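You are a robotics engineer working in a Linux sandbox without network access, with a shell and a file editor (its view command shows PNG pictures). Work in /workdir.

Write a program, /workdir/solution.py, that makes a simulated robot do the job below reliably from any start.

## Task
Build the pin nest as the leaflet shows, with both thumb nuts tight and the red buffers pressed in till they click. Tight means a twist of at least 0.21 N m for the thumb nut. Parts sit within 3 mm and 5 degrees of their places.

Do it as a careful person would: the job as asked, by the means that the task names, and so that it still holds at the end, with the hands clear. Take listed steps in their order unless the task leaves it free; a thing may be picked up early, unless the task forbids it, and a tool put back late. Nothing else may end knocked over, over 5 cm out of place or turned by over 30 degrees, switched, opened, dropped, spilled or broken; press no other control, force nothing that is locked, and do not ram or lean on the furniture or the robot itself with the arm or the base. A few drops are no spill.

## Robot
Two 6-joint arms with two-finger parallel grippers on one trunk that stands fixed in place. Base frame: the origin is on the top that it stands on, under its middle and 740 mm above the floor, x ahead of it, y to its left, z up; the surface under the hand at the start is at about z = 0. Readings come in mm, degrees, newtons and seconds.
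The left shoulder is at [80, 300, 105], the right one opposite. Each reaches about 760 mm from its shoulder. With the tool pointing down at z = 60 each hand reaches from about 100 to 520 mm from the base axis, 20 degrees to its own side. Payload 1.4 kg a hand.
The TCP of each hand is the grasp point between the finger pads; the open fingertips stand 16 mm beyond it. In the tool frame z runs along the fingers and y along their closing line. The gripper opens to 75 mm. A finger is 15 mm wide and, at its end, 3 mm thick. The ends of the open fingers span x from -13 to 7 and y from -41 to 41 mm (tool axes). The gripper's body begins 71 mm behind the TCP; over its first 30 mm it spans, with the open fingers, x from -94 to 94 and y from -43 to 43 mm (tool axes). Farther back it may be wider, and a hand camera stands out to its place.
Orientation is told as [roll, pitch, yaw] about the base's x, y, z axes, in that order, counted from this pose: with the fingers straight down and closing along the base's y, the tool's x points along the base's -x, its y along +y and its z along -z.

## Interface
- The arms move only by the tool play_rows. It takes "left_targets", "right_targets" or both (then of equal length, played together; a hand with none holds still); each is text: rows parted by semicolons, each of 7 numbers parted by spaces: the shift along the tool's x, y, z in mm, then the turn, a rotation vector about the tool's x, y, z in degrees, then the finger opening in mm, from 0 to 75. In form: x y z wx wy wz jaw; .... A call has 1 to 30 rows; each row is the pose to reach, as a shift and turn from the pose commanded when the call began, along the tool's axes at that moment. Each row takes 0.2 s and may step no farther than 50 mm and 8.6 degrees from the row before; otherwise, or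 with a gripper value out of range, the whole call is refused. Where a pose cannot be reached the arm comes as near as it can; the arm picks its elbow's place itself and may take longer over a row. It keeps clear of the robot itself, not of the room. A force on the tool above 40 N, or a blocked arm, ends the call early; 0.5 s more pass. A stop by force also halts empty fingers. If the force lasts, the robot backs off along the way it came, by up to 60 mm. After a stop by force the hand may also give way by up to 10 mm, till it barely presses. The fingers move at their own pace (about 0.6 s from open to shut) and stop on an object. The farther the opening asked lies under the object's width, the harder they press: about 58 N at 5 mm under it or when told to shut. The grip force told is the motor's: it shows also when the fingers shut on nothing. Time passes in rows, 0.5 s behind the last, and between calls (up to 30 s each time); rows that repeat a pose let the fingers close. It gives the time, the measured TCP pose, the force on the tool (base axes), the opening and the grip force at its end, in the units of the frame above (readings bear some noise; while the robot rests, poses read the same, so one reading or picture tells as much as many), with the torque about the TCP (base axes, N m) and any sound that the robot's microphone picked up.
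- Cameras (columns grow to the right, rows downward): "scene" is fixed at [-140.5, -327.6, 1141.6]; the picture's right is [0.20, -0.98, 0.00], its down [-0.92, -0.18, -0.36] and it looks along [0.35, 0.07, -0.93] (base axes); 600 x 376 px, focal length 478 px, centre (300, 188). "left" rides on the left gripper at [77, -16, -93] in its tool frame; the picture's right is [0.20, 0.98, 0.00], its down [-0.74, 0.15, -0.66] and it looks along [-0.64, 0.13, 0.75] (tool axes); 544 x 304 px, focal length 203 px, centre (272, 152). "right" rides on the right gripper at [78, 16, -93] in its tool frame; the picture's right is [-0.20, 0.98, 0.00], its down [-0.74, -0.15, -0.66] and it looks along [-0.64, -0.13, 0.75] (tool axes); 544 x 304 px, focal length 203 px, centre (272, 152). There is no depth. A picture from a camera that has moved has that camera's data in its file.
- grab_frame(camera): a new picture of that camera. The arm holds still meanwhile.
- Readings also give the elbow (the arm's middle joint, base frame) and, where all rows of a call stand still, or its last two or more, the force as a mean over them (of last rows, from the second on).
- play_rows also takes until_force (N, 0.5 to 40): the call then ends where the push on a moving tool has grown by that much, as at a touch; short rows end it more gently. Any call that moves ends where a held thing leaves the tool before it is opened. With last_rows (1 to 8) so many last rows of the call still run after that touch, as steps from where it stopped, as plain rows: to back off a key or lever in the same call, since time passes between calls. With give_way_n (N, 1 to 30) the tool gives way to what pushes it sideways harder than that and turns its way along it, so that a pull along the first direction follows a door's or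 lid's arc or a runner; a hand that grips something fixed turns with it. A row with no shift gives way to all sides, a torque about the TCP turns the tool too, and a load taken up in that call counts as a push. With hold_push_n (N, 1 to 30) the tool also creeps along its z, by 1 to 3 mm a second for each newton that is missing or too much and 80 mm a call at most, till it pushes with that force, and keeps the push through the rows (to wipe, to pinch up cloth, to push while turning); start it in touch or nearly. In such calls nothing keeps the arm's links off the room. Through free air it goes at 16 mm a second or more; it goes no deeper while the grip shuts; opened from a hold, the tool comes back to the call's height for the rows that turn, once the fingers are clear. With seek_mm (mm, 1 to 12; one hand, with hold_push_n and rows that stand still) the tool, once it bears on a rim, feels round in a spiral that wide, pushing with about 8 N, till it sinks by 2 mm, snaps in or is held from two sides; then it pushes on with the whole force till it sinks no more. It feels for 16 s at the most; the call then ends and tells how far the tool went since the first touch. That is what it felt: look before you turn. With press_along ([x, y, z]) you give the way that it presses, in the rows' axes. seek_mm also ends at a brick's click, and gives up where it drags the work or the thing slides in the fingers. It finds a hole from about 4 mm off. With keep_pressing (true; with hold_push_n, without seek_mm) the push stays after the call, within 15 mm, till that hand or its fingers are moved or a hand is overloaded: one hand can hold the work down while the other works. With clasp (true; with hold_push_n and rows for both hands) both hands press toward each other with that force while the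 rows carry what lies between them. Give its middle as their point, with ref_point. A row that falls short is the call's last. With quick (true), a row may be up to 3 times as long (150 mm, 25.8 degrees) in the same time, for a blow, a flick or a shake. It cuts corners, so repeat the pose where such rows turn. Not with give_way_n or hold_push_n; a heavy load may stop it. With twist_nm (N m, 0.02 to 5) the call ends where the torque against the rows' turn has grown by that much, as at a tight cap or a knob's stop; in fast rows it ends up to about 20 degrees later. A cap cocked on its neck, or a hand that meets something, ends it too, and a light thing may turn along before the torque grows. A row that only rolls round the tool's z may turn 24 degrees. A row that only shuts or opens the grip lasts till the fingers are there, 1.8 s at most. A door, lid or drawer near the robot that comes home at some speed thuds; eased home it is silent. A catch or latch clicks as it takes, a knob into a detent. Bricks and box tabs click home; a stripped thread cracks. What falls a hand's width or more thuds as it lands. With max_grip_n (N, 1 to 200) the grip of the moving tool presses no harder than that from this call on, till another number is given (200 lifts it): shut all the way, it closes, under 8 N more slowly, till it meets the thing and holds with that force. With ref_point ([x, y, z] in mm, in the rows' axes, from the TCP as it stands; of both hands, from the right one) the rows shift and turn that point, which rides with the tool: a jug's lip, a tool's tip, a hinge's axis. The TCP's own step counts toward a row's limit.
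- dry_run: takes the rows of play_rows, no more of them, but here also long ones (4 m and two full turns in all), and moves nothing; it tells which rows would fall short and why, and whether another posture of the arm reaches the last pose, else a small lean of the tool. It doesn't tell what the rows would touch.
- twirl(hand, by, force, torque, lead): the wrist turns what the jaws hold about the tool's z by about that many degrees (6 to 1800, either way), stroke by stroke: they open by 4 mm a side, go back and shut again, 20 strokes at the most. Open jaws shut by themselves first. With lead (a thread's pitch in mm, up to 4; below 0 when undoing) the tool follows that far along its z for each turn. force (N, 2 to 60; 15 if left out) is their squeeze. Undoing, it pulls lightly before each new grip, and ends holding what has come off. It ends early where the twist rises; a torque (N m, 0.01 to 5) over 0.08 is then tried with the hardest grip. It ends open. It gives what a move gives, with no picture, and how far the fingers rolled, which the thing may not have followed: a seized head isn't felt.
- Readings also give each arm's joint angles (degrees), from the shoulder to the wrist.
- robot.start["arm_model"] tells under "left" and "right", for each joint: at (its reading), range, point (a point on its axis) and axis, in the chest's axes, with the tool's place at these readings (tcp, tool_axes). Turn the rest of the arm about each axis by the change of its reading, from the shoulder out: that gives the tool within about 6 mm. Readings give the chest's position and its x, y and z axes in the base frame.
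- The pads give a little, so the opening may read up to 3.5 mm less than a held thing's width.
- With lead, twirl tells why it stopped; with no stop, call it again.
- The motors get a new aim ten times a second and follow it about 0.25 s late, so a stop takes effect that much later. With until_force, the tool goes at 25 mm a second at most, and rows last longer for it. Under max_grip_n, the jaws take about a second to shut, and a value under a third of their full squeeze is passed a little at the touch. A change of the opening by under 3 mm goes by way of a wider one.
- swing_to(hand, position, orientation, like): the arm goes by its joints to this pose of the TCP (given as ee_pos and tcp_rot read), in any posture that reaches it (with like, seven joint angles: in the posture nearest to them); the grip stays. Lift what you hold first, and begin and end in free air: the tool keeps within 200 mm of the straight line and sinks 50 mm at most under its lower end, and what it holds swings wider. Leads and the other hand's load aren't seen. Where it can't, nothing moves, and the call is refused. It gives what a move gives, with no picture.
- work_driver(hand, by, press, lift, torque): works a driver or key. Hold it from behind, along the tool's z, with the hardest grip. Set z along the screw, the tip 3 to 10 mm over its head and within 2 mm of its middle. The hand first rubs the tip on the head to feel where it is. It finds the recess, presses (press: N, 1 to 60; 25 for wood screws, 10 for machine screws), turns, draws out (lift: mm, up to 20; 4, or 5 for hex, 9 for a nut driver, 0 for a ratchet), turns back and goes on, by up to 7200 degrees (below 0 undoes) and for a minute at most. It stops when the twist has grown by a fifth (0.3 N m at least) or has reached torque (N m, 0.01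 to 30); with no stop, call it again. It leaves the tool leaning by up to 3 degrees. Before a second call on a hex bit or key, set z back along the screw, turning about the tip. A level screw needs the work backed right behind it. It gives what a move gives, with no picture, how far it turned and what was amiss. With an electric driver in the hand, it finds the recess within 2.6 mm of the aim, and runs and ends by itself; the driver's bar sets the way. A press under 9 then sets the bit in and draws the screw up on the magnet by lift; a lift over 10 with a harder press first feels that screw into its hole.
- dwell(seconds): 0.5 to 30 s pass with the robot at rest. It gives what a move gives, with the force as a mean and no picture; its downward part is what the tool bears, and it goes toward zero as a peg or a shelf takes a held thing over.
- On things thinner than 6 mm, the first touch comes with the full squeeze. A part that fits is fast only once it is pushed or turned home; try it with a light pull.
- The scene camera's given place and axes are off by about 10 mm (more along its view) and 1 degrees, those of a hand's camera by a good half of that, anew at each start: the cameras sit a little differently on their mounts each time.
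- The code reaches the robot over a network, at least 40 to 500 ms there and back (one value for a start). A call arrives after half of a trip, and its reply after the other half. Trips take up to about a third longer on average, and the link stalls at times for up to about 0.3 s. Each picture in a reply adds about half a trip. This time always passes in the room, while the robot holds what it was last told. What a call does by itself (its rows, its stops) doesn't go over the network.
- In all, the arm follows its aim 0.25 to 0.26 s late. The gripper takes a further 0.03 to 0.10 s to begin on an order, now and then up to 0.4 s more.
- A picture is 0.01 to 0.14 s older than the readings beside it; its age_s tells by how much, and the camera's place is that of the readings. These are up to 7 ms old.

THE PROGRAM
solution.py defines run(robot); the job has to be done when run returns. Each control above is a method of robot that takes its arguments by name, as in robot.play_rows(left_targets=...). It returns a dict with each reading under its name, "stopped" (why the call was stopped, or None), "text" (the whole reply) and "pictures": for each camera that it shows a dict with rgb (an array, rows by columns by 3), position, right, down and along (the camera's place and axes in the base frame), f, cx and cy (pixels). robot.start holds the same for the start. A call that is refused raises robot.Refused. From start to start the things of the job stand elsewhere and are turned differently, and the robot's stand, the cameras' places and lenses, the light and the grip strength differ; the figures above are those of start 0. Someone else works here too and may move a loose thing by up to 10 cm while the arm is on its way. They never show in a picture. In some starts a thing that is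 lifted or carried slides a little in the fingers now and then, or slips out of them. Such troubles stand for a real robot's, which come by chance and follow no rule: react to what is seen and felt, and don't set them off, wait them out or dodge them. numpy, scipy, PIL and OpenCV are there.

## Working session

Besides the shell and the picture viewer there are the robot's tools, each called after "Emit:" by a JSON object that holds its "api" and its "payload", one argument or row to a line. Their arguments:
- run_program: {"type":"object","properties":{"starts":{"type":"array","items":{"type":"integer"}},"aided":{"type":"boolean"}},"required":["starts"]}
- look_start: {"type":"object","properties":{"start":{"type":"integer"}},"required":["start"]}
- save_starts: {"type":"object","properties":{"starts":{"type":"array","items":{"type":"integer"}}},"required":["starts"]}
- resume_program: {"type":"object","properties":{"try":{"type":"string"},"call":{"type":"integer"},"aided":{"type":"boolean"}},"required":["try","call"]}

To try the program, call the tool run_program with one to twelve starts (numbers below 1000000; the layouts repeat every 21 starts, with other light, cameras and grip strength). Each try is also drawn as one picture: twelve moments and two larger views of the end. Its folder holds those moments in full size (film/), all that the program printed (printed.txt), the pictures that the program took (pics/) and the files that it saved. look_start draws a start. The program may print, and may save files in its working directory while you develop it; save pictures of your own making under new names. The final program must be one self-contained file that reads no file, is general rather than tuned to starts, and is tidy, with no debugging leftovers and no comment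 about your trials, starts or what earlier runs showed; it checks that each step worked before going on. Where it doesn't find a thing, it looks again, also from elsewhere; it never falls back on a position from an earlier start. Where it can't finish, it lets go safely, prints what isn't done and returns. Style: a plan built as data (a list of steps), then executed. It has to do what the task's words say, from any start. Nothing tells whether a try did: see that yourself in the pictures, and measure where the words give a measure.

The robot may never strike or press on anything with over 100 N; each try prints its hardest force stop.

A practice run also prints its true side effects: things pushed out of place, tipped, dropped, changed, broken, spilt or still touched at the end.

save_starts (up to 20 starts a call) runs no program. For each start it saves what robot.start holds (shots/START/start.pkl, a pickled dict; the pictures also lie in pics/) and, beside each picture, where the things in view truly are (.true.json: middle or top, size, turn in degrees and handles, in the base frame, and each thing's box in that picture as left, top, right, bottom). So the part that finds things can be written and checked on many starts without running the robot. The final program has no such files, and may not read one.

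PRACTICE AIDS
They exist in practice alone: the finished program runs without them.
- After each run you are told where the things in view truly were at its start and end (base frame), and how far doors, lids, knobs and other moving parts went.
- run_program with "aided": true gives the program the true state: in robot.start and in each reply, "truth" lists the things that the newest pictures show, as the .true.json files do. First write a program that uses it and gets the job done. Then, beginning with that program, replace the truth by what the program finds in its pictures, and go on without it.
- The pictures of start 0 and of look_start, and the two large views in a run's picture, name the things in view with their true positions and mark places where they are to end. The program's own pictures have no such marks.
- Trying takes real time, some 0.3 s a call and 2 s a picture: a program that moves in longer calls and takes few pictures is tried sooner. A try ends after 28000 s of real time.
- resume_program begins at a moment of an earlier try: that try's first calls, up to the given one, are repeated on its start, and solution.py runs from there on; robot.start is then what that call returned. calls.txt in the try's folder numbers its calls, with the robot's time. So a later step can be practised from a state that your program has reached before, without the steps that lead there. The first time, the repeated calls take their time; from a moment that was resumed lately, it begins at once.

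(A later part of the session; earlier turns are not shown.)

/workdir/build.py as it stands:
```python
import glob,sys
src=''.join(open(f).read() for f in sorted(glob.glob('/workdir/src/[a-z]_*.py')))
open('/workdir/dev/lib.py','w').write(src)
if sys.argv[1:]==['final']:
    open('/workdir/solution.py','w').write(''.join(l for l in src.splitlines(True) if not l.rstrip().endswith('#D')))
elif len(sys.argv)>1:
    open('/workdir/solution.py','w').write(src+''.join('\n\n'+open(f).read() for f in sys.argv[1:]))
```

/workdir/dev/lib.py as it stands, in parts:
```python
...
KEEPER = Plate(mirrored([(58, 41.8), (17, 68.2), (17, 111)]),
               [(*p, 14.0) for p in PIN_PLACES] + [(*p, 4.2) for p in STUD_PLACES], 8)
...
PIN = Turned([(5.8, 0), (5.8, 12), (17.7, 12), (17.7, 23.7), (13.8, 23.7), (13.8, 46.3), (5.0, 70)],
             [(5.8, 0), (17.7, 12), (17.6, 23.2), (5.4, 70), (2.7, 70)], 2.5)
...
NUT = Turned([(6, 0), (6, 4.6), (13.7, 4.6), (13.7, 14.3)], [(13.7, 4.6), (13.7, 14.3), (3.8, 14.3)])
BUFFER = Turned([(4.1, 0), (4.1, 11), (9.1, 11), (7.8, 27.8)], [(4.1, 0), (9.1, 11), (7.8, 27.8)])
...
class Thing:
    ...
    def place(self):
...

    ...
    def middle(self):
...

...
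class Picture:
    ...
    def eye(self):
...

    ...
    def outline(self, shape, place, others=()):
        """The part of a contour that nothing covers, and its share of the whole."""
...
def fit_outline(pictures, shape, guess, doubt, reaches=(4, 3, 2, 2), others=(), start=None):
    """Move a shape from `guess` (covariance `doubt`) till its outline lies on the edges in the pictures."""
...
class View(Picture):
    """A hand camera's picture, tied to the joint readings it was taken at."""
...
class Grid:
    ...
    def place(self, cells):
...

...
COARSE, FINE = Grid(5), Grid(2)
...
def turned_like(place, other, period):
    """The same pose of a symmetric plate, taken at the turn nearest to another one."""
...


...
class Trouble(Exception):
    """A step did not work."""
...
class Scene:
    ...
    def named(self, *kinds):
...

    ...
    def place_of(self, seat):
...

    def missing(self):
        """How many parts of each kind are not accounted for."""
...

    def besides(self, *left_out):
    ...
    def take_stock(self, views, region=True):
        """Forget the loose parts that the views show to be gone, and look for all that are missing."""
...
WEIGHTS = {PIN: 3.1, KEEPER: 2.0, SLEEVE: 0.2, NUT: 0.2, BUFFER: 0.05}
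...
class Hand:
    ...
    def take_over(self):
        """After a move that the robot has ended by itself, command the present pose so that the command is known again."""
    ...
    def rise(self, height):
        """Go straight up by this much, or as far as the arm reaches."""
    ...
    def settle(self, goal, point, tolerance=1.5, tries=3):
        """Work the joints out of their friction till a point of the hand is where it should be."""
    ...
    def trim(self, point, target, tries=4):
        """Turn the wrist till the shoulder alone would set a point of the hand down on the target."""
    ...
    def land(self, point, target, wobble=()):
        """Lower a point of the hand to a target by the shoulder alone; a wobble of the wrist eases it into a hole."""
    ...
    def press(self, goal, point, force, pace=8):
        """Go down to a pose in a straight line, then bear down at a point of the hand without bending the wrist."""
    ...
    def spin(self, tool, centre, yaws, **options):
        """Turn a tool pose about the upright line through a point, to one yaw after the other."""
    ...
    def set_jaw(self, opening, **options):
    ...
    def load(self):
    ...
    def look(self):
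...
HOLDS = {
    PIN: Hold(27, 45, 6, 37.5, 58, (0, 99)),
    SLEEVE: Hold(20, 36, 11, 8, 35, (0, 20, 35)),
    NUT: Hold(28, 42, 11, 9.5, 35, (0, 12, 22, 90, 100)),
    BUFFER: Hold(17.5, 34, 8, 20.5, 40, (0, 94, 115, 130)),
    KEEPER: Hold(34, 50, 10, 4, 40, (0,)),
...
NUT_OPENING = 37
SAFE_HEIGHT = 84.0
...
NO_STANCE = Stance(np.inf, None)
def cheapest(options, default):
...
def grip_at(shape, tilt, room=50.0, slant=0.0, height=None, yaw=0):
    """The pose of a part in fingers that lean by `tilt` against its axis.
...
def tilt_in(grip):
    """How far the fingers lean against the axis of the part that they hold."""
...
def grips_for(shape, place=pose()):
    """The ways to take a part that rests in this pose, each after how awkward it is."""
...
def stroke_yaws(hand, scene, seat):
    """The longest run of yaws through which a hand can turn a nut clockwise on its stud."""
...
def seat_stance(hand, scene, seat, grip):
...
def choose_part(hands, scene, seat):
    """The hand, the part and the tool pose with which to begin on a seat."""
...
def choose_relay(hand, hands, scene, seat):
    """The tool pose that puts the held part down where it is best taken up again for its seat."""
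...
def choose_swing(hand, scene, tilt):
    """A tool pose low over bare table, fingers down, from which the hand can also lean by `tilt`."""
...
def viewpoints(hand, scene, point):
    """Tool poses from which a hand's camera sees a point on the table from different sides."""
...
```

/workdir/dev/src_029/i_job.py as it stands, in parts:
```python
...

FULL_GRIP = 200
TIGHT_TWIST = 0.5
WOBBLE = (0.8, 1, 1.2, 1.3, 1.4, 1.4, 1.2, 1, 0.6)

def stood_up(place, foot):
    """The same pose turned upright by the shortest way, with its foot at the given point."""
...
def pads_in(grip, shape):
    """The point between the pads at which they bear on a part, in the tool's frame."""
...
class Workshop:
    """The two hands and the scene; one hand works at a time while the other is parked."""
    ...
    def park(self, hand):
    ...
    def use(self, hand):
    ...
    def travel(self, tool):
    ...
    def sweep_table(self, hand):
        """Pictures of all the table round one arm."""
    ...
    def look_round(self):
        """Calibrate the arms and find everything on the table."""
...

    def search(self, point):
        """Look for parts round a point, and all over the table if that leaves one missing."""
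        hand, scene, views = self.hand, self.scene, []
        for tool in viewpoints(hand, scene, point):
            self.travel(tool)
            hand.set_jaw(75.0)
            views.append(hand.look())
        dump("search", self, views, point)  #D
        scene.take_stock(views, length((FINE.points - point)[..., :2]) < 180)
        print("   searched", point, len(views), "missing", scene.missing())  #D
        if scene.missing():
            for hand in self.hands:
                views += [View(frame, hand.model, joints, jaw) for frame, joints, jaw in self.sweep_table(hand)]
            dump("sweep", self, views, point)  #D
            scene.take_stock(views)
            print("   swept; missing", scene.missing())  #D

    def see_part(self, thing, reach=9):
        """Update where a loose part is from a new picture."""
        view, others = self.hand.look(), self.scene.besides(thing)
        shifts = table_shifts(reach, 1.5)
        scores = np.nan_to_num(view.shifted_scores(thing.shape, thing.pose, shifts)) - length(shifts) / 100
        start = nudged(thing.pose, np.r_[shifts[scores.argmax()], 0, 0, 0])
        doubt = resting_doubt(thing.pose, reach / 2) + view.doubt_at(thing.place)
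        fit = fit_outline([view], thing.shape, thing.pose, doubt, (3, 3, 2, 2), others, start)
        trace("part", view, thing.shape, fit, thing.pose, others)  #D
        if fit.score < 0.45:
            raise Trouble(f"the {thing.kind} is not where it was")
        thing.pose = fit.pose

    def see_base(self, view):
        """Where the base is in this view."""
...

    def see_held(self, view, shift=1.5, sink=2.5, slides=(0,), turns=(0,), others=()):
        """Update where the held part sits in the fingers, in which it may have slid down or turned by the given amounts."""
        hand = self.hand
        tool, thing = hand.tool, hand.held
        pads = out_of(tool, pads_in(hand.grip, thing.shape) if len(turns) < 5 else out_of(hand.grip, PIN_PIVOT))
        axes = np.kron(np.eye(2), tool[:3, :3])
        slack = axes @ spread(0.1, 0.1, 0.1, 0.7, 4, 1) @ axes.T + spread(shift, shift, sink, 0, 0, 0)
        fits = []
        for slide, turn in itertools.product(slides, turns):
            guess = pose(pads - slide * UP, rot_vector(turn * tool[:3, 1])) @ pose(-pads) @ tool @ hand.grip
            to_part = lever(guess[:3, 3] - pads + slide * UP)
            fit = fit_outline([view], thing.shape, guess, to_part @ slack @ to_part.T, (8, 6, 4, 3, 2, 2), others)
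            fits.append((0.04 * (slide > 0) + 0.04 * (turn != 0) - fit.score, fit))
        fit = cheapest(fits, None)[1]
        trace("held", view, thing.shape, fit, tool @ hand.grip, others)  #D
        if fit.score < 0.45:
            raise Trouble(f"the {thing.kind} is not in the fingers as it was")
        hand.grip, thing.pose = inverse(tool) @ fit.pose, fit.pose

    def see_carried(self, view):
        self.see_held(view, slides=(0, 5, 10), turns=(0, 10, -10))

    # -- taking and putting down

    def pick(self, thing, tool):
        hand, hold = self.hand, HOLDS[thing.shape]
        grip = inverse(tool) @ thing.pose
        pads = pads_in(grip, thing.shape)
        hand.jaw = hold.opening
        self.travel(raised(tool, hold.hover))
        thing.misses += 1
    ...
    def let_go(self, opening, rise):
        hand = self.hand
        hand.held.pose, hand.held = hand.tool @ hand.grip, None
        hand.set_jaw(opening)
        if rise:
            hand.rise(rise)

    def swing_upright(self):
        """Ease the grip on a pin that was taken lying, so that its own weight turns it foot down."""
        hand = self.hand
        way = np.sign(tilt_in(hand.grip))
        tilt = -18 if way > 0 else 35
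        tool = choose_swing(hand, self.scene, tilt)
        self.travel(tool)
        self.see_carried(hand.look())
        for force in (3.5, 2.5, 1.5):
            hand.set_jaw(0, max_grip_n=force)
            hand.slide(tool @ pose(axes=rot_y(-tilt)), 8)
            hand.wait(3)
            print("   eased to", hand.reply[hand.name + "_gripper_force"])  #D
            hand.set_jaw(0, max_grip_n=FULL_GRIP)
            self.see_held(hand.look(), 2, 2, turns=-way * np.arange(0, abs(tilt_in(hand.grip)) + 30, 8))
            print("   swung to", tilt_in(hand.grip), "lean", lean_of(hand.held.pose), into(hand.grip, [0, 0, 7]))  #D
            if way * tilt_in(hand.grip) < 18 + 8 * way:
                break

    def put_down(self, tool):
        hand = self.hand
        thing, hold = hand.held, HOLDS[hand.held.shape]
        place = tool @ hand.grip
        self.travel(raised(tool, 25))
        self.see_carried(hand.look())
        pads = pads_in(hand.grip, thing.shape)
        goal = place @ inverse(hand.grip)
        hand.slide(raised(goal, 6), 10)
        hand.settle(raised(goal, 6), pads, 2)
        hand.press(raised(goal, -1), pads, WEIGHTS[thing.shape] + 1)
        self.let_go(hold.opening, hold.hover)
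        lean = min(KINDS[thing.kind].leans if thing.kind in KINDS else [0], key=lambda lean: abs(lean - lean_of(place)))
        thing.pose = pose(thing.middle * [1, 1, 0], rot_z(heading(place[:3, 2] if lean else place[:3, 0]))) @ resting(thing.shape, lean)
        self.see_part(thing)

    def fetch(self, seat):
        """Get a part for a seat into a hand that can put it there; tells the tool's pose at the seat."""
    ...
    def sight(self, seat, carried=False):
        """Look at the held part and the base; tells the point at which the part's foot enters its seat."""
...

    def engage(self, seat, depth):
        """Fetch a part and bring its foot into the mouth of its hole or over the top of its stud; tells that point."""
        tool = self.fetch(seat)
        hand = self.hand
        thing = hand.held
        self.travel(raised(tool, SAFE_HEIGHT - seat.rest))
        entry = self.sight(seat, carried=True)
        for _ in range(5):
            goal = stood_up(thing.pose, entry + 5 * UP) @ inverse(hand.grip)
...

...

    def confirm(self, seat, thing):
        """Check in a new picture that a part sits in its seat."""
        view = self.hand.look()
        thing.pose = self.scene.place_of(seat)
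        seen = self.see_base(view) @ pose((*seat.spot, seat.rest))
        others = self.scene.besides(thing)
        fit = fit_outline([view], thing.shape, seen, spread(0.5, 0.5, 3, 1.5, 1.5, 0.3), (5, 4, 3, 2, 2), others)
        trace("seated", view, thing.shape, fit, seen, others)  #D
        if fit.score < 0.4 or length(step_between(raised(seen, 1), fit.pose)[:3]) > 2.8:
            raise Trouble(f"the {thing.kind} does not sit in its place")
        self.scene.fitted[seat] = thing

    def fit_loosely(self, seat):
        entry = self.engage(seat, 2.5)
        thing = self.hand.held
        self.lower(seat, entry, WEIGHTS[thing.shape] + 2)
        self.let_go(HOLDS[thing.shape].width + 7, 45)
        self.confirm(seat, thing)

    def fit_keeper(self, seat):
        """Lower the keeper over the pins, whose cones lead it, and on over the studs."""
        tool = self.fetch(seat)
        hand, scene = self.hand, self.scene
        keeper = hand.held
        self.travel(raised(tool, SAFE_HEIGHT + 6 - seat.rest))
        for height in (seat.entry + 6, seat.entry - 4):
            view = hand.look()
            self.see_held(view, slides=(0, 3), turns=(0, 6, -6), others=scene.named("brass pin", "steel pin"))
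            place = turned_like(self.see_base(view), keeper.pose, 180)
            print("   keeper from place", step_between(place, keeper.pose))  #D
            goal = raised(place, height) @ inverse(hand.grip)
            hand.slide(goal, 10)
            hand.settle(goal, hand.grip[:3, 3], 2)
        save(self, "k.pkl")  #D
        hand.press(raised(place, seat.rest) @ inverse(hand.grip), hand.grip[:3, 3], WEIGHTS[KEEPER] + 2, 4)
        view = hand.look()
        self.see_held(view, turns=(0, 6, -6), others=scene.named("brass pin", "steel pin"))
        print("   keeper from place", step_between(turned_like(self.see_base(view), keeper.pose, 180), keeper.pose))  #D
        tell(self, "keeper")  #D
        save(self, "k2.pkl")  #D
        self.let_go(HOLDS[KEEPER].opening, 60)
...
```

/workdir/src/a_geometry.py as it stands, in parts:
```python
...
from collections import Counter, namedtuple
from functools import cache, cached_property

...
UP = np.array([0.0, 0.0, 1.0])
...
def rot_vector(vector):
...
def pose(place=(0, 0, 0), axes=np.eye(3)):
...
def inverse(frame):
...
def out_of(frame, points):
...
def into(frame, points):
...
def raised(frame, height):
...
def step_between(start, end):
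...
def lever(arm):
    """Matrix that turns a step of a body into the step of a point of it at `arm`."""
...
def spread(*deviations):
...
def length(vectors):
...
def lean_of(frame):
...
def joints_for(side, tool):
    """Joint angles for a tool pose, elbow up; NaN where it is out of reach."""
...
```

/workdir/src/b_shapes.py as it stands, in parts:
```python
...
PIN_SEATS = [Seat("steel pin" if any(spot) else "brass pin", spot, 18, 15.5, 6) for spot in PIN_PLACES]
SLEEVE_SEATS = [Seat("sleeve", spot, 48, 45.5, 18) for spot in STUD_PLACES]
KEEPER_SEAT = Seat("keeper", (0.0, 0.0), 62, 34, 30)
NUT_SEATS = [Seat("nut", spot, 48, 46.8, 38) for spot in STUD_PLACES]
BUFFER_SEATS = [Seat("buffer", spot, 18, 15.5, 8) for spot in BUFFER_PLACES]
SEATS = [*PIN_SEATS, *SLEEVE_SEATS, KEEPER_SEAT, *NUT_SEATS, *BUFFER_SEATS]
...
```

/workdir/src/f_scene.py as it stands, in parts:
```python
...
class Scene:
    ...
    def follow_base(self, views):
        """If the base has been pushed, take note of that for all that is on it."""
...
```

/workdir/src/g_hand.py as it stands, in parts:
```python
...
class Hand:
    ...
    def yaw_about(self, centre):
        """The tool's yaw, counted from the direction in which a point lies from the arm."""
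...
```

```bash
cd /workdir; python3 - <<'EOF'
s=open('src/i_job.py').read()
def sub(a,b):
    global s
    assert s.count(a)==1,(s.count(a),a); s=s.replace(a,b)
def cut(a,b,new):
    global s
    i=s.index(a);j=s.index(b,i) if b else len(s); s=s[:i]+new+s[j:]
sub('''FULL_GRIP = 200
TIGHT_TWIST = 0.5
''','''FULL_GRIP, LIGHT_GRIP = 200, 12
TIGHT_TWIST = 0.5
THREAD_PITCH = 1.05
PIN_PIVOT = 43 * UP
''')
cut('    def search(','    def see_part(','''    def search(self, point):
        """Look for parts round a point, and all over the table if that leaves one missing."""
        hand, scene, views = self.hand, self.scene, []
        for tool in viewpoints(hand, scene, point):
            self.travel(tool)
            hand.set_jaw(75.0)
            views.append(hand.look())
        dump("search", self, views, point)  #D
        scene.follow_base(views)
        scene.take_stock(views, length((FINE.points - point)[..., :2]) < 180)
        print("   searched", point, len(views), "missing", dict(scene.missing()))  #D
        for hand in sorted(self.hands, key=lambda one: one is not self.hand):
            if scene.missing():
                views += [View(frame, hand.model, joints, jaw) for frame, joints, jaw in self.sweep_table(hand)]
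                dump("sweep", self, views, point)  #D
                scene.take_stock(views)
                print("   swept; missing", dict(scene.missing()))  #D
        compare(self)  #D

''')
cut('    def see_held(','    # -- taking and','''    def see_held(self, view, shift=1.5, sink=2.5, slides=(0,), turns=(0,), pivot=None, least=0.45):
        """Update where the held part sits in the fingers, in which it may have slid down or turned by the given amounts."""
        hand = self.hand
        tool, thing = hand.tool, hand.held
        others = self.scene.named("brass pin", "steel pin") if thing.shape is KEEPER else ()
        pads = out_of(tool, pads_in(hand.grip, thing.shape) if pivot is None else out_of(hand.grip, pivot))
        axes = np.kron(np.eye(2), tool[:3, :3])
        slack = axes @ spread(0.1, 0.1, 0.1, 0.7, 4, 1) @ axes.T + spread(shift, shift, sink, 0, 0, 0)
        fits = []
        for slide, turn in itertools.product(slides, turns):
            guess = pose(pads - slide * UP, rot_vector(turn * tool[:3, 1])) @ pose(-pads) @ tool @ hand.grip
            to_part = lever(guess[:3, 3] - pads + slide * UP)
            fit = fit_outline([view], thing.shape, guess, to_part @ slack @ to_part.T, (8, 6, 4, 3, 2, 2), others)
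            fits.append((0.04 * (slide > 0) + 0.04 * (turn != 0) - fit.score, fit))
        fit = cheapest(fits, None)[1]
        trace("held", view, thing.shape, fit, tool @ hand.grip, others)  #D
        if fit.score < least:
            raise Trouble(f"the {thing.kind} is not in the fingers as it was")
        hand.grip, thing.pose = inverse(tool) @ fit.pose, fit.pose

    def see_carried(self, view):
        try:
            self.see_held(view, slides=(0, 4, 8), turns=(0, 10, -10), least=0.55)
        except Trouble:
            self.see_held(view, 3, 3, slides=range(0, 25, 6), turns=range(-48, 49, 12))

''')
sub('''turns=-way * np.arange(0, abs(tilt_in(hand.grip)) + 30, 8))''','''turns=-way * np.arange(0, abs(tilt_in(hand.grip)) + 30, 8), pivot=PIN_PIVOT)''')
sub('''        hand.set_jaw(opening)
        if rise:
            hand.rise(rise)
''','''        hand.set_jaw(opening)
        hand.rise(rise)
''')
sub('''        self.travel(raised(tool, 25))
        self.see_carried(hand.look())
''','''        self.travel(raised(tool, 25))
        with suppress(Trouble):
            self.see_carried(hand.look())
''')
cut('    def engage(','    def confirm(','''    def engage(self, seat):
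        """Fetch a part and bring its foot into the mouth of its hole or over the top of its stud; tells that point."""
        tool = self.fetch(seat)
        hand = self.hand
        thing = hand.held
        self.travel(raised(tool, SAFE_HEIGHT - seat.rest))
        entry = self.sight(seat, carried=True)
        hand.heard = ""
        for _ in range(5):
            goal = stood_up(thing.pose, entry + 5 * UP) @ inverse(hand.grip)
            hand.slide(goal, 14)
            hand.settle(goal, hand.grip[:3, 3], 2.5)
            entry = self.sight(seat)
            foot = hand.grip[:3, 3]
            hand.trim(foot, entry)
            hand.land(foot, entry - 11 * UP, WOBBLE)
            print("   landed", out_of(hand.tool, foot) - entry)  #D
            entry = self.sight(seat)
            miss = thing.place - entry
            if miss[2] < seat.caught - seat.entry and length(miss[:2]) < np.clip(-0.7 * miss[2], 2.2, 4.5):
                return entry
            hand.rise(6)
        raise Trouble(f"the {thing.kind} does not find its place")

    def lower(self, foot, force):
        """Take the held part straight down till its foot is at a point, and bear on it."""
        hand = self.hand
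        hand.press(stood_up(hand.tool @ hand.grip, foot) @ inverse(hand.grip), hand.grip[:3, 3], force)
        print("   lowered", out_of(hand.tool, hand.grip[:3, 3]) - foot, hand.reply[hand.name + "_force"], hand.heard)  #D

''')
cut('    def confirm(',None,'''    def confirm(self, seat, thing):
        """Check in a new picture that a part sits in its seat."""
        view = self.hand.look()
        thing.pose = self.scene.place_of(seat)
        seen = self.see_base(view) @ pose((*seat.spot, seat.rest))
        others = self.scene.besides(thing)
        fit = fit_outline([view], thing.shape, seen, spread(0.5, 0.5, 3, 1.5, 1.5, 0.3), (5, 4, 3, 2, 2), others)
        trace("seated", view, thing.shape, fit, seen, others)  #D
        miss = step_between(raised(seen, 1), fit.pose)
        if fit.score < 0.4 or length(miss[:3]) > 2.8 or length(miss[3:]) > 3:
            raise Trouble(f"the {thing.kind} does not sit in its place")
        self.scene.fitted[seat] = thing

    def fit_loosely(self, seat):
        """Put a pin in its hole or a sleeve on its stud."""
        entry = self.engage(seat)
        thing = self.hand.held
        self.lower(entry - (seat.entry - seat.rest) * UP, WEIGHTS[thing.shape] + 2)
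        self.let_go(HOLDS[thing.shape].width + 7, 45)
        self.confirm(seat, thing)

    def sight_keeper(self):
        """Look at the held keeper and the base; tells the base's pose, turned as the keeper is."""
        view = self.hand.look()
        self.see_held(view, slides=(0, 3), turns=(0, 6, -6))
        base = turned_like(self.see_base(view), self.hand.held.pose, 180)
        print("   keeper from base", step_between(base, self.hand.held.pose))  #D
        return base

    def fit_keeper(self, seat):
        """Lower the keeper over the pins, whose cones lead it, and on over the studs."""
        tool = self.fetch(seat)
        hand = self.hand
        keeper = hand.held
        self.travel(raised(tool, SAFE_HEIGHT + 6 - seat.rest))
        self.see_carried(hand.look())
        for heights in ((seat.entry + 6, seat.entry - 4), *[(seat.entry - 2, seat.entry - 6)] * 3):
            for height in heights:
                base = self.sight_keeper()
                goal = raised(base, height) @ inverse(hand.grip)
                hand.slide(goal, 10)
                hand.settle(goal, hand.grip[:3, 3], 2)
            hand.press(raised(base, seat.rest) @ inverse(hand.grip), hand.grip[:3, 3], WEIGHTS[KEEPER] + 2, 4)
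            if into(self.sight_keeper(), keeper.place)[2] < seat.caught:
                self.let_go(HOLDS[KEEPER].opening, 60)
                return self.confirm(seat, keeper)
        raise Trouble("the keeper does not go down over the pins")

    def set_on(self, seat):
        """Put a nut on its stud or a buffer in its hole, and keep hold of it."""
        self.engage(seat)
        self.scene.fitted[seat] = self.hand.held

    def take_in_seat(self, seat):
        """Get hold of a part that is in its seat, unless the hand has it already."""
        thing, scene = self.scene.fitted[seat], self.scene
        if self.hand.held is not thing:
            stances = [(*seat_stance(hand, scene, seat, grip), hand) for hand in self.hands for _, grip in grips_for(thing.shape)[:3]]
            _, tool, hand = cheapest(stances, (*NO_STANCE, None))
            if hand is None:
                raise Trouble(f"no hand can get at the {seat.kind}")
            self.use(hand)
            self.pick(thing, raised(tool, thing.place[2] - scene.place_of(seat)[2, 3]))
        return thing

    # -- fastening

    def see_nut(self, seat):
        """Look at a nut on its stud; tells where its foot is, and how far it has yet to go down."""
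        view, nut = self.hand.look(), self.scene.fitted[seat]
        base, others = self.see_base(view), self.scene.besides(nut)
        guesses = [base @ pose((*seat.spot, height)) for height in np.arange(seat.rest, seat.entry, 3)]
        fits = [fit_outline([view], NUT, guess, spread(0.4, 0.4, 2, 0.3, 0.3, 0.3), others=others) for guess in guesses]
        fit = max(fits, key=lambda fit: fit.score)
        trace("nut", view, NUT, fit, guesses[0], others)  #D
        if fit.score < 0.45:
            raise Trouble("the nut is not on its stud")
        height = into(base, fit.pose[:3, 3])[2] - seat.rest
        nut.pose = raised(self.scene.place_of(seat), height)
        print("   nut height", round(height, 2), "tcp off", self.hand.tool[:3, 3] - fit.pose[:3, 3])  #D
        return fit.pose[:3, 3], height

    def tighten_nut(self, seat):
        """Run a nut down its stud stroke by stroke, feeling for its seat near the end, and pull it tight."""
        nut = self.take_in_seat(seat)
        hand = self.hand
        first, *_, last = stroke_yaws(hand, self.scene, seat)
        descent = THREAD_PITCH * (first - last) / 360
        foot, height = self.see_nut(seat)
        tool, hand.held = stood_up(hand.tool @ hand.grip, foot) @ inverse(hand.grip), None
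        hand.set_jaw(0, max_grip_n=LIGHT_GRIP)
        for count in range(int(12 / descent)):
            try:
                hand.spin(tool, foot, last, 18 if count else 8, 0, **({"twist_nm": 0.12} if height < 2.4 * descent else {}))
            except Stopped as stop:  #D
                print("   ", stop)  #D
                if self.see_nut(seat)[1] < 1.5 and self.pull_tight(tool, foot, last):  #D
                    break  #D
            except Stopped:
                if self.see_nut(seat)[1] < 1.5 and self.pull_tight(tool, foot, last):
                    break
            print("   stroke", count, hand.tool[:3, 3] - foot, hand.opening, hand.twist, hand.reply["time"])  #D
            hand.spin(pose(foot - descent * UP) @ inverse(grip_at(NUT, 0)), foot, first, 22, NUT_OPENING)
            foot, height = self.see_nut(seat) if count % 3 == 0 or height < 4 * descent else (foot - descent * UP, height - descent)
            tool = pose(foot) @ inverse(grip_at(NUT, 0))
        else:
            raise Trouble("the nut does not come tight")
        nut.fastened = True
        hand.set_jaw(NUT_OPENING)
        hand.rise(45)

    def pull_tight(self, tool, foot, last):
        """Go on turning a seated nut with the hardest grip; tells whether the twist came up to the mark."""
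        hand, tight = self.hand, False
        hand.set_jaw(0, max_grip_n=FULL_GRIP)
        for yaw in np.arange(hand.yaw_about(foot) - 4, last - 5, -3.5)[:15]:
            hand.spin(tool, foot, yaw, 10, 0)
            print("   twist", round(yaw), hand.twist, (joints_for(hand.side, hand.command) - hand.reading)[5].round(2), hand.heard)  #D
            if tight := hand.twist > TIGHT_TWIST:
                break
        hand.take_over()
        hand.set_jaw(0, max_grip_n=LIGHT_GRIP)
        return tight

    def press_buffer(self, seat):
        """Press a buffer into its hole, harder each time, till it is heard to snap in."""
        buffer = self.take_in_seat(seat)
        hand = self.hand
        foot = out_of(self.see_base(hand.look()), (*seat.spot, seat.rest))
        for force in (15, 23, 31):
            self.lower(foot, force)
            if "snap" in hand.heard or "click" in hand.heard:
                buffer.fastened = True
                break
        hand.take_over()
        self.let_go(HOLDS[BUFFER].width + 7, 45)
        self.confirm(seat, buffer)
        if not buffer.fastened:
            raise Trouble("the buffer has not clicked")

    # -- when a step has gone wrong

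    def free_hand(self, seat):
        """Get the working hand empty and up in the air."""
        hand, scene = self.hand, self.scene
        if hand.held in scene.fitted.values():
            hand.held = None
        if hand.held is not None and not hand.gripping:
            scene.things.remove(hand.held)
            hand.held = None
        if hand.held is None:
            hand.set_jaw(min(hand.opening + 8, 75))
        hand.rise(max(110 - hand.tool[2, 3], 10))
        if hand.held is not None:
            self.put_down(choose_relay(hand, self.hands, scene, seat))

    def recover(self, seat):
        """Free the hand, and find out where the parts round the place of the trouble now are."""
        point = self.hand.tool[:3, 3]
        self.scene.setbacks += 1
        self.free_hand(seat)
        self.search(point)

    def withdraw(self, seat):
        """Leave both hands empty and clear of the work."""
        hand = self.hand
        with suppress(Trouble):
            self.free_hand(seat)
        with suppress(Trouble):
            if hand.held is not None:
                hand.press(raised(hand.tool, -out_of(hand.tool, hand.load())[:, 2].min()), np.zeros(3), 3)
                self.let_go(HOLDS[hand.held.shape].opening, 80)
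        with suppress(Trouble):
            self.park(hand)


# ---------------------------------------------------------------- the plan

Step = namedtuple("Step", "name action seat fastens")
PLAN = [
    Step("brass pin in the middle hole", Workshop.fit_loosely, PIN_SEATS[0], False),
    *[Step(f"steel pin {k} in its hole", Workshop.fit_loosely, seat, False) for k, seat in enumerate(PIN_SEATS[1:], 1)],
    *[Step(f"sleeve {k} on its stud", Workshop.fit_loosely, seat, False) for k, seat in enumerate(SLEEVE_SEATS, 1)],
    Step("keeper over the pins", Workshop.fit_keeper, KEEPER_SEAT, False),
    *[step for k, seat in enumerate(NUT_SEATS, 1) for step in (
        Step(f"thumb nut {k} on its stud", Workshop.set_on, seat, False),
        Step(f"thumb nut {k} tight", Workshop.tighten_nut, seat, True))],
    *[step for k, seat in enumerate(BUFFER_SEATS, 1) for step in (
        Step(f"buffer {k} in its hole", Workshop.set_on, seat, False),
        Step(f"buffer {k} clicked home", Workshop.press_buffer, seat, True))],
]
MOST_TROUBLES_A_STEP = 9


def pending(scene):
    """The steps of the plan that are not done."""
    return [step for step in PLAN if step.seat not in scene.fitted or step.fastens and not scene.fitted[step.seat].fastened]


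def carry_out(shop):
    """Take the steps in their order; after a trouble, take stock and go on with the first one that is not done."""
    troubles, upset = Counter(), False
    while steps := pending(shop.scene):
        step = steps[0]
        print("\\n==", step.name, "upset" * upset, "t", max(hand.reply["time"] for hand in shop.hands), "call", shop.robot.n, clock())  #D
        try:
            if upset:
                shop.recover(step.seat)
            else:
                step.action(shop, step.seat)
            upset = False
            save(shop, "c%04d.pkl" % shop.robot.n)  #D
        except Trouble as trouble:
            print(f"{step.name}: {trouble}")
            save(shop, "x%04d.pkl" % shop.robot.n)  #D
            troubles[step], upset = troubles[step] + 1, True
            if troubles[step] >= MOST_TROUBLES_A_STEP:
                return


def run(robot):
    shop = Workshop(robot)
    try:
        shop.look_round()
        carry_out(shop)
    except Trouble as trouble:
        print(trouble)
    left = pending(shop.scene)
    shop.withdraw(left[0].seat if left else None)
    print("Not done: " + "; ".join(step.name for step in left) if left else "The pin nest is built.")
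''')
open('src/i_job.py','w').write(s)
t=open('src/a_geometry.py').read().replace('from functools import','from contextlib import suppress\nfrom functools import');open('src/a_geometry.py','w').write(t)
EOF
cat > exp/dbg.py <<'EOF'
import pickle,time,os,io,sys,traceback
np.set_printoptions(precision=2,suppress=True,linewidth=190)
TRACE=[0];T0=time.time()
def clock(): return 'real %.0f'%(time.time()-T0)
def trace(tag,view,shape,fit,guess,others):
    TRACE[0]+=1
    print('   #%d %s score %.2f seen %.2f moved'%(TRACE[0],tag,fit.score,fit.seen),step_between(guess,fit.pose))
    im=cv2.resize(np.ascontiguousarray(view.rgb[...,::-1]),None,fx=2,fy=2,interpolation=cv2.INTER_CUBIC)
    for u in view.outline(shape,fit.pose,others)[1]: cv2.circle(im,tuple(np.round(u*2+.5).astype(int).tolist()),1,(0,255,0),-1)
    cv2.imwrite('t%03d_%s.jpg'%(TRACE[0],tag),im)
class Spy:
    def __init__(s,robot,n=0): s.r,s.n,s.start,s.Refused,s.truth,s.log=robot,n,robot.start,robot.Refused,None,[]
    def __getattr__(s,name):
        f=getattr(s.r,name)
        def g(**k):
            r=f(**k);s.n+=1;s.last=r
            if name=='grab_frame': s.truth=r.get('truth');s.log=s.log[-2:]+[s.truth or []]
            if 'heard' in r['text']: print('   HEARD',r['text'].partition('heard:')[2].strip(),'call',s.n)
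            return r
        return g
NAMES={'brass pin':'brass datum','steel pin':'steel nest','sleeve':'sleeve','nut':'thumb nut','buffer':'push-in buffer','keeper':'keeper plate'}
def truths(w): return {(t['name'],*t['centre']):t for l in w.robot.log for t in l}.values()
def compare(w):
    for kind,name in NAMES.items():
        for t in truths(w):
            if name in t['name']:
                ours=min(w.scene.named(kind),key=lambda o:length(o.middle-t['centre']),default=None)
                d=999 if ours is None else length(ours.middle-t['centre'])
                if d>9 or t['tilt']>5: print('   truth',kind,t['centre'],'tilt',t['tilt'],'ours',None if ours is None else (ours.middle.round(),round(lean_of(ours.pose))))
def shapes(): return {k:v for k,v in globals().items() if isinstance(v,(Turned,Plate))}
def save(w,name):
    ids={id(v):k for k,v in shapes().items()};ids[id(w.robot)]='robot'
    class P(pickle.Pickler):
        def persistent_id(s,o):
            if isinstance(o,View): return ('view',id(o),o.model,o.joints,o.error,o.camera)
            if isinstance(o,Sighting): return ('tuple','Sighting',*o)
            if isinstance(o,type) and o.__name__ in globals() and globals()[o.__name__] is o: return ('class',o.__name__)
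            return ids.get(id(o))
    with open(name,'wb') as f: pickle.dump(w.robot.n,f);P(f).dump(w)
class SeatShim:
    def __new__(c,kind,spot,*r): return next(s for s in SEATS if s.kind==kind and np.allclose(s.spot,spot))
def restore(robot,name):
    views={}
    class U(pickle.Unpickler):
        def persistent_load(s,k):
            if k=='robot': return spy
            if isinstance(k,str): return globals()[k]
            if k[0]=='class': return SeatShim if k[1]=='Seat' else globals()[k[1]]
            if k[0]=='tuple': return globals()[k[1]](*k[2:])
            if k[1] not in views:
                v=views[k[1]]=View.__new__(View);v.model,v.joints,v.error,v.camera=k[2:]
            return views[k[1]]
    with open(name if name[0]=='/' else '/workdir/runs/'+name,'rb') as f:
        spy=Spy(robot,pickle.load(f));w=U(f).load()
    for o,d in [(w,dict(hand=w.hands[0])),(w.scene,dict(fitted={},setbacks=0)),*[(h,dict(heard='')) for h in w.hands],*[(t,dict(misses=0,fastened=False)) for t in w.scene.things]]:
        for k,v in d.items(): o.__dict__.setdefault(k,v)
    return w
def dump(tag,w,views,point):
    n='d%04d_%s'%(w.robot.n,tag);save(w,n+'.pkl')
    with open(n+'.views','wb') as f: pickle.dump((point,[(v.rgb,v.focal,v.model.side,v.joints,v.camera,v.free) for v in views],list(truths(w))),f)
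def finish(w):
    try: carry_out(w)
    except Exception: print(traceback.format_exc());save(w,'crash.pkl');return
    left=pending(w.scene);w.withdraw(left[0].seat if left else None);print('LEFT',[s.name for s in left],clock())
def begin(robot):
    w=Workshop(Spy(robot));w.look_round();save(w,'s0.pkl')
    for t in w.scene.things[5:]: print(t.kind,t.middle.round(),round(lean_of(t.pose)),end='; ')
    print('missing',dict(w.scene.missing()));return w
EOF
cat > exp/e6.py <<'EOF'
def run(robot): finish(begin(robot))
EOF
cat > dev/off.py <<'EOF'
import sys,time
exec(open('/workdir/dev/lib.py').read());exec(open('/workdir/exp/dbg.py').read())
class R: start=None;Refused=Exception
def get(name): return restore(R,name)
def get_views(w,name):
    point,raw,*truth=pickle.load(open('/workdir/runs/'+name+'.views','rb'));views=[]
    for rgb,f,side,joints,camera,free in raw:
        v=View({'rgb':rgb,'f':f},[h for h in w.hands if h.side==side][0].model,joints,75);v.camera,v.free=camera,free;views.append(v)
    return point,views,truth[0] if truth else []
EOF
cat > dev/p2.py <<'EOF'
exec(open('/workdir/dev/off.py').read())
for name in sys.argv[1:]:
  w=get(name);sc=w.scene;print('####',name)
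  for step in PLAN:
    if step.fastens or step.seat in sc.fitted: continue
    t0=time.time();seat=step.seat;print('==',step.name)
    try:
      for k in range(4):
        hand,thing,tool=choose_part(w.hands,sc,seat);hand.held=thing;hand.grip=inverse(tool)@thing.pose;hand.reading=hand.model.joints(tool);hand.play*=0
        if thing.shape is PIN and abs(tilt_in(hand.grip))>48:
            print('   swing',choose_swing(hand,sc,-18 if tilt_in(hand.grip)>0 else 35)[:3,3]);hand.grip=grip_at(PIN,10,height=47)
        st=seat_stance(hand,sc,seat,hand.grip)
        if st.tool is not None: break
        thing.pose=choose_relay(hand,w.hands,sc,seat)@hand.grip;hand.held=None
      print('   seat',round(st.cost,1),'time %.1f'%(time.time()-t0))
    except Trouble as e: print('TROUBLE',e)
    thing.pose=sc.place_of(seat);sc.fitted[seat]=thing;hand.held=None
EOF
python3 build.py exp/dbg.py exp/e6.py; python3 dev/p2.py 024_start1/s10.pkl 017_start2/s0.pkl; python3 -m pyflakes dev/lib.py 2>&1 | head
```

```text
#### 024_start1/s10.pkl
== thumb nut 1 on its stud
   chose 26.827611043837827 left [193.89 150.01   7.92] lean 0.16502339758819723 tilt -1.0426412358737312e-17
   seat 20.5 time 0.3
== thumb nut 2 on its stud
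   chose 126.00478587304977 right [ 225.61 -348.27    8.72] lean 0.056894667148303366 tilt 1.7342956892352779e-18
   relay 0 30.967146958539963 [155.  -50.   20.5]
   chose 24.968572947184118 left [155.   -50.     7.15] lean 1.2074182697257333e-06 tilt 6.3350815176170005e-18
   seat 19.0 time 3.5
== buffer 1 in its hole
   chose 24.43115987834623 right [ 83.51 -95.8   14.59] lean 0.07487507305713834 tilt 3.369881431073852e-18
   seat 18.3 time 2.2
== buffer 2 in its hole
   chose 38.57093473760769 left [461.98  29.57  14.34] lean 0.15091979492004656 tilt 20.0
   seat 21.2 time 0.9
#### 017_start2/s0.pkl
== brass pin in the middle hole
   chose 18.55514001675796 right [ 441.34 -131.12   35.62] lean 0.33347628811699526 tilt 10.000000000000002
   seat 6.3 time 0.8
== steel pin 1 in its hole
   chose 21.24373226203485 left [351.12 298.8   34.91] lean 0.17495603195556345 tilt 10.0
   seat 10.2 time 4.4
== steel pin 2 in its hole
   chose 24.660645086567783 right [434.29 -47.54  35.7 ] lean 0.21788526409281556 tilt 19.999999999999996
   seat 8.7 time 2.8
== steel pin 3 in its hole
   chose 24.96250003367036 left [440.37  94.14  34.47] lean 0.225424965627852 tilt 20.000000000000004
   seat 9.0 time 2.2
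== steel pin 4 in its hole
   chose 41.54476663576226 right [142.1  248.29  35.48] lean 0.35388550708800026 tilt 38.0
   seat 10.8 time 2.2
== steel pin 5 in its hole
   chose 52.03402601709149 right [83.9  -9.83 36.87] lean 0.26109606475443786 tilt 38.0
   seat 11.5 time 1.5
== steel pin 6 in its hole
   chose 84.34234321859452 left [141.8  179.23  14.79] lean 99.9750174326285 tilt -99.9750174326285
   swing [130. 175.  68.]
   seat 19.8 time 0.5
== sleeve 1 on its stud
   chose 24.31921639802013 right [ 253.3  -366.33    4.64] lean 0.021726570660178447 tilt 4.968076754264699e-18
   seat 18.3 time 1.4
== sleeve 2 on its stud
   chose 33.97863316964606 right [ 158.56 -158.38    7.22] lean 0.024733797482071173 tilt 4.4562791924664726e-18
   seat 27.9 time 1.0
== keeper over the pins
   chose 21.214786242073338 right [ 406.23 -376.99   19.94] lean 0.03785907838834312 tilt -2.990023192594947e-15
   seat 12.4 time 0.1
== thumb nut 1 on its stud
   chose 25.7626841502291 right [162.41 -34.43   8.67] lean 0.11327712650216305 tilt -1.5959325272432793e-17
   seat 19.7 time 0.2
== thumb nut 2 on its stud
   chose 28.61172368213012 right [ 141.61 -228.93    8.86] lean 0.10916202880569498 tilt -1.103798286970618e-17
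   seat 22.2 time 0.2
== buffer 1 in its hole
   chose 21.29759075754136 right [ 195.39 -516.64   14.72] lean 0.0297436966178712 tilt -4.00699757131679e-17
   seat 15.3 time 1.7
== buffer 2 in its hole
   chose 25.068706891053996 right [ 207.93 -213.99   13.99] lean 0.10048516323453678 tilt 1.7182713270585187e-17
   seat 19.0 time 1.2
python3.13: No module named pyflakes
```

Emit:
{"api": "run_program", "payload": {
  "starts": [16,25],
  "aided": true
}}

```text
start 16: the program ran to its end; ended at 770 s after 466 calls; force stops 0; side effects: none; picture: runs/030_start16/film.png
truly, at the start (base frame, mm): brass datum pin middle [102.0, 24.0, 35.0], turned 104.0 degrees; steel nest pin middle [441.0, 91.0, 35.0], turned -100.0 degrees; steel nest pin middle [126.0, 210.0, 35.0], turned -50.0 degrees; steel nest pin middle [166.0, 20.0, 35.0], turned -60.0 degrees; steel nest pin middle [426.0, 255.0, 35.0], turned 145.0 degrees; steel nest pin middle [300.0, 329.0, 35.0], turned -12.0 degrees; steel nest pin middle [440.0, 191.0, 16.0], turned 80.0 degrees; keeper plate middle [399.0, -312.0, 20.0], turned -85.0 degrees; spacer sleeve middle [133.0, -120.0, 6.0], turned 61.0 degrees; thumb nut middle [446.0, -95.0, 8.0], turned -89.0 degrees; push-in buffer middle [276.0, -200.0, 15.0], turned 177.0 degrees; thumb nut middle [439.0, -150.0, 8.0], turned 90.0 degrees; push-in buffer middle [142.0, -425.0, 15.0], turned 15.0 degrees; plate rest middle [399.0, -312.0, 8.0], turned -85.0 degrees; red light module middle [350.0, 415.0, 15.0], turned -90.0 degrees; pin holder middle [300.0, 210.0, 9.0], turned -90.0 degrees
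truly, at the end (base frame, mm): brass datum pin middle [310.0, -50.0, 41.0], turned 45.0 degrees; steel nest pin middle [346.0, -29.0, 41.0], turned -76.0 degrees; steel nest pin middle [310.0, -92.0, 41.0], turned 26.0 degrees; steel nest pin middle [310.0, -8.0, 41.0], turned -77.0 degrees; steel nest pin middle [471.0, 291.0, 16.0], turned 126.0 degrees; steel nest pin middle [346.0, -71.0, 41.0], turned -118.0 degrees; steel nest pin middle [274.0, -71.0, 41.0], turned -170.0 degrees; keeper plate middle [399.0, -312.0, 20.0], turned -85.0 degrees; spacer sleeve middle [133.0, -120.0, 6.0], turned 61.0 degrees; thumb nut middle [446.0, -95.0, 8.0], turned -89.0 degrees; thumb nut middle [439.0, -150.0, 8.0], turned 90.0 degrees; push-in buffer middle [142.0, -425.0, 15.0], turned 15.0 degrees; buffer holder middle [245.0, -385.0, 8.0], turned -90.0 degrees; white light module middle [300.0, 415.0, 15.0], turned -90.0 degrees; red light module middle [250.0, 415.0, 15.0], turned -90.0 degrees; red light module middle [350.0, 415.0, 15.0], turned -90.0 degrees
97   11.97] 2 0.72 [-1.61  3.32  0.97]
   searched [268.14 -85.04 113.3 ] 3 missing {}
   truth steel pin [471.0, 291.0, 16.0] tilt 99 ours (array([476., 285.,  13.]), 99)

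== steel pin 6 in its hole  t 702.8 call 419 real 925
steel pin 6 in its hole: no steel pin is in sight and in reach

== steel pin 6 in its hole upset t 702.8 call 419 real 925
   check base [310.59 -53.52   9.05] 2 0.87 [-1.26 -0.99 -0.11]
   check nut [ 438.44 -154.87    7.34] 2 0.87 [-1.71 -1.04 -0.  ]
   check buffer [ 276.73 -207.97   11.97] 2 0.75 [-1.83  3.52  0.66]
   searched [267.76 -86.58 114.02] 3 missing {}
   truth steel pin [471.0, 291.0, 16.0] tilt 99 ours (array([476., 285.,  13.]), 99)

== steel pin 6 in its hole  t 718.3 call 430 real 939
steel pin 6 in its hole: no steel pin is in sight and in reach

== steel pin 6 in its hole upset t 718.3 call 430 real 940
   check base [310.59 -53.52   9.05] 2 0.90 [-1.51 -1.08  0.39]
   check nut [ 438.44 -154.87    7.34] 2 0.88 [-0.91 -1.08 -0.04]
   check buffer [ 276.73 -207.97   11.97] 2 0.75 [-1.49  3.52  0.68]
   searched [267.31 -88.15 113.15] 3 missing {}
   truth steel pin [471.0, 291.0, 16.0] tilt 99 ours (array([476., 285.,  13.]), 99)

== steel pin 6 in its hole  t 733.9 call 441 real 954
steel pin 6 in its hole: no steel pin is in sight and in reach

== steel pin 6 in its hole upset t 733.9 call 441 real 954
   check base [310.59 -53.52   9.05] 2 0.89 [-0.8  -1.05  0.44]
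   check nut [ 438.44 -154.87    7.34] 2 0.88 [-0.9  -1.23  0.13]
   searched [268.12 -89.86 113.76] 3 missing {}
   truth steel pin [471.0, 291.0, 16.0] tilt 99 ours (array([476., 285.,  13.]), 99)

== steel pin 6 in its hole  t 749.5 call 452 real 971
steel pin 6 in its hole: no steel pin is in sight and in reach

== steel pin 6 in its hole upset t 749.5 call 452 real 971
   check base [310.59 -53.52   9.05] 2 0.88 [-0.95 -1.25  0.03]
   check nut [ 438.44 -154.87    7.34] 2 0.88 [-0.73 -1.28 -0.23]
   searched [267.54 -91.91 113.52] 3 missing {}
   truth steel pin [471.0, 291.0, 16.0] tilt 99 ours (array([476., 285.,  13.]), 99)

== steel pin 6 in its hole  t 765.1 call 463 real 985
steel pin 6 in its hole: no steel pin is in sight and in reach
LEFT ['steel pin 6 in its hole', 'sleeve 1 on its stud', 'sleeve 2 on its stud', 'keeper over the pins', 'thumb nut 1 on its stud', 'thumb nut 1 tight', 'thumb nut 2 on its stud', 'thumb nut 2 tight', 'buffer 1 in its hole', 'buffer 1 clicked home', 'buffer 2 in its hole', 'buffer 2 clicked home'] real 989

start 25: the program ran to its end; ended at 636 s after 349 calls; force stops 0; side effects: none; picture: runs/030_start25/film.png
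truly, at the start (base frame, mm): brass datum pin middle [453.0, 85.0, 35.0], turned 4.0 degrees; steel nest pin middle [175.0, -115.0, 35.0], turned -1.0 degrees; steel nest pin middle [124.0, -35.0, 35.0], turned -76.0 degrees; steel nest pin middle [106.0, 122.0, 35.0], turned -23.0 degrees; steel nest pin middle [427.0, -76.0, 35.0], turned -41.0 degrees; steel nest pin middle [423.0, 226.0, 16.0], turned 128.0 degrees; steel nest pin middle [147.0, 206.0, 35.0], turned 96.0 degrees; keeper plate middle [375.0, -353.0, 20.0], turned -85.0 degrees; spacer sleeve middle [155.0, -258.0, 6.0], turned -37.0 degrees; spacer sleeve middle [402.0, -529.0, 6.0], turned 36.0 degrees; thumb nut middle [265.0, -351.0, 8.0], turned 26.0 degrees; push-in buffer middle [91.0, -428.0, 15.0], turned 136.0 degrees; thumb nut middle [495.0, -427.0, 8.0], turned -33.0 degrees; push-in buffer middle [208.0, -192.0, 15.0], turned 77.0 degrees; red light module middle [350.0, 365.0, 15.0], turned -90.0 degrees; plate rest middle [375.0, -353.0, 8.0], turned -85.0 degrees
truly, at the end (base frame, mm): brass datum pin middle [310.0, -100.0, 41.0], turned -27.0 degrees; steel nest pin middle [310.0, -59.0, 41.0], turned 30.0 degrees; steel nest pin middle [346.0, -79.0, 41.0], turned -151.0 degrees; steel nest pin middle [346.0, -120.0, 41.0], turned -174.0 degrees; steel nest pin middle [274.0, -121.0, 41.0], turned -48.0 degrees; steel nest pin middle [310.0, -142.0, 41.0], turned 51.0 degrees; keeper plate middle [375.0, -353.0, 20.0], turned -85.0 degrees; spacer sleeve middle [155.0, -258.0, 6.0], turned -37.0 degrees; spacer sleeve middle [402.0, -529.0, 6.0], turned 36.0 degrees; thumb nut middle [265.0, -351.0, 8.0], turned 26.0 degrees; thumb nut middle [495.0, -427.0, 8.0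], turned -33.0 degrees; push-in buffer middle [208.0, -192.0, 15.0], turned 77.0 degrees; white light module middle [300.0, 365.0, 15.0], turned -90.0 degrees; red light module middle [250.0, 365.0, 15.0], turned -90.0 degrees; red light module middle [300.0, 415.0, 15.0], turned -90.0 degrees; red light module middle [250.0, 415.0, 15.0], turned -90.0 degrees
hole: no steel pin is in sight and in reach

== steel pin 6 in its hole upset t 574.5 call 313 real 781
   check base [308.77 -99.67   9.13] 2 0.80 [-0.01  0.68 -0.07]
   check keeper [ 374.48 -353.16   19.91] 2 0.91 [ 1.03  0.53 -0.72]
   check sleeve [ 153.52 -258.27    7.61] 2 0.82 [ 1.24 -0.03 -0.58]
   check sleeve [ 402.25 -529.19    6.83] 2 0.62 [ 0.39  3.05 -0.85]
   check nut [ 494.51 -425.46    8.42] 2 0.74 [ 0.    3.31 -0.94]
   check steel pin [454.58  12.77  15.46] 2 0.68 [-3.53 -0.49  1.44]
   searched [232.07 -44.2  114.12] 3 missing {}
   truth steel pin [454.0, 11.0, 16.0] tilt 99 ours (array([455.,  13.,  15.]), 98)

== steel pin 6 in its hole  t 592.4 call 324 real 795
steel pin 6 in its hole: no steel pin is in sight and in reach

== steel pin 6 in its hole upset t 592.4 call 324 real 795
   check base [308.77 -99.67   9.13] 2 0.79 [-0.16  0.39  0.01]
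   check keeper [ 374.48 -353.16   19.91] 2 0.91 [ 1.45  0.11 -0.75]
   check sleeve [ 153.52 -258.27    7.61] 2 0.82 [ 1.2  -0.81 -0.86]
   check sleeve [ 402.25 -529.19    6.83] 2 0.70 [ 0.66  2.74 -1.01]
   check nut [ 494.51 -425.46    8.42] 2 0.74 [ 0.69  2.82 -0.9 ]
   check steel pin [454.58  12.77  15.46] 2 0.71 [-3.55 -0.77  0.42]
   searched [231.64 -46.53 113.55] 3 missing {}
   truth steel pin [454.0, 11.0, 16.0] tilt 99 ours (array([455.,  13.,  15.]), 98)

== steel pin 6 in its hole  t 610.3 call 335 real 808
steel pin 6 in its hole: no steel pin is in sight and in reach

== steel pin 6 in its hole upset t 610.3 call 335 real 808
   check base [308.77 -99.67   9.13] 2 0.81 [-0.24  0.59 -0.09]
   check keeper [ 374.48 -353.16   19.91] 2 0.89 [ 1.45  0.16 -0.77]
   check sleeve [ 153.52 -258.27    7.61] 2 0.86 [ 1.41  0.11 -0.65]
   check sleeve [ 402.25 -529.19    6.83] 2 0.64 [ 0.71  3.19 -0.79]
   check nut [ 494.51 -425.46    8.42] 2 0.75 [ 0.61  3.25 -0.75]
   check steel pin [454.58  12.77  15.46] 2 0.67 [-3.66 -0.58  1.05]
   searched [232.24 -48.49 113.35] 3 missing {}
   truth steel pin [454.0, 11.0, 16.0] tilt 99 ours (array([455.,  13.,  15.]), 98)

== steel pin 6 in its hole  t 628.3 call 346 real 821
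steel pin 6 in its hole: no steel pin is in sight and in reach
LEFT ['steel pin 6 in its hole', 'sleeve 1 on its stud', 'sleeve 2 on its stud', 'keeper over the pins', 'thumb nut 1 on its stud', 'thumb nut 1 tight', 'thumb nut 2 on its stud', 'thumb nut 2 tight', 'buffer 1 in its hole', 'buffer 1 clicked home', 'buffer 2 in its hole', 'buffer 2 clicked home'] real 826
```

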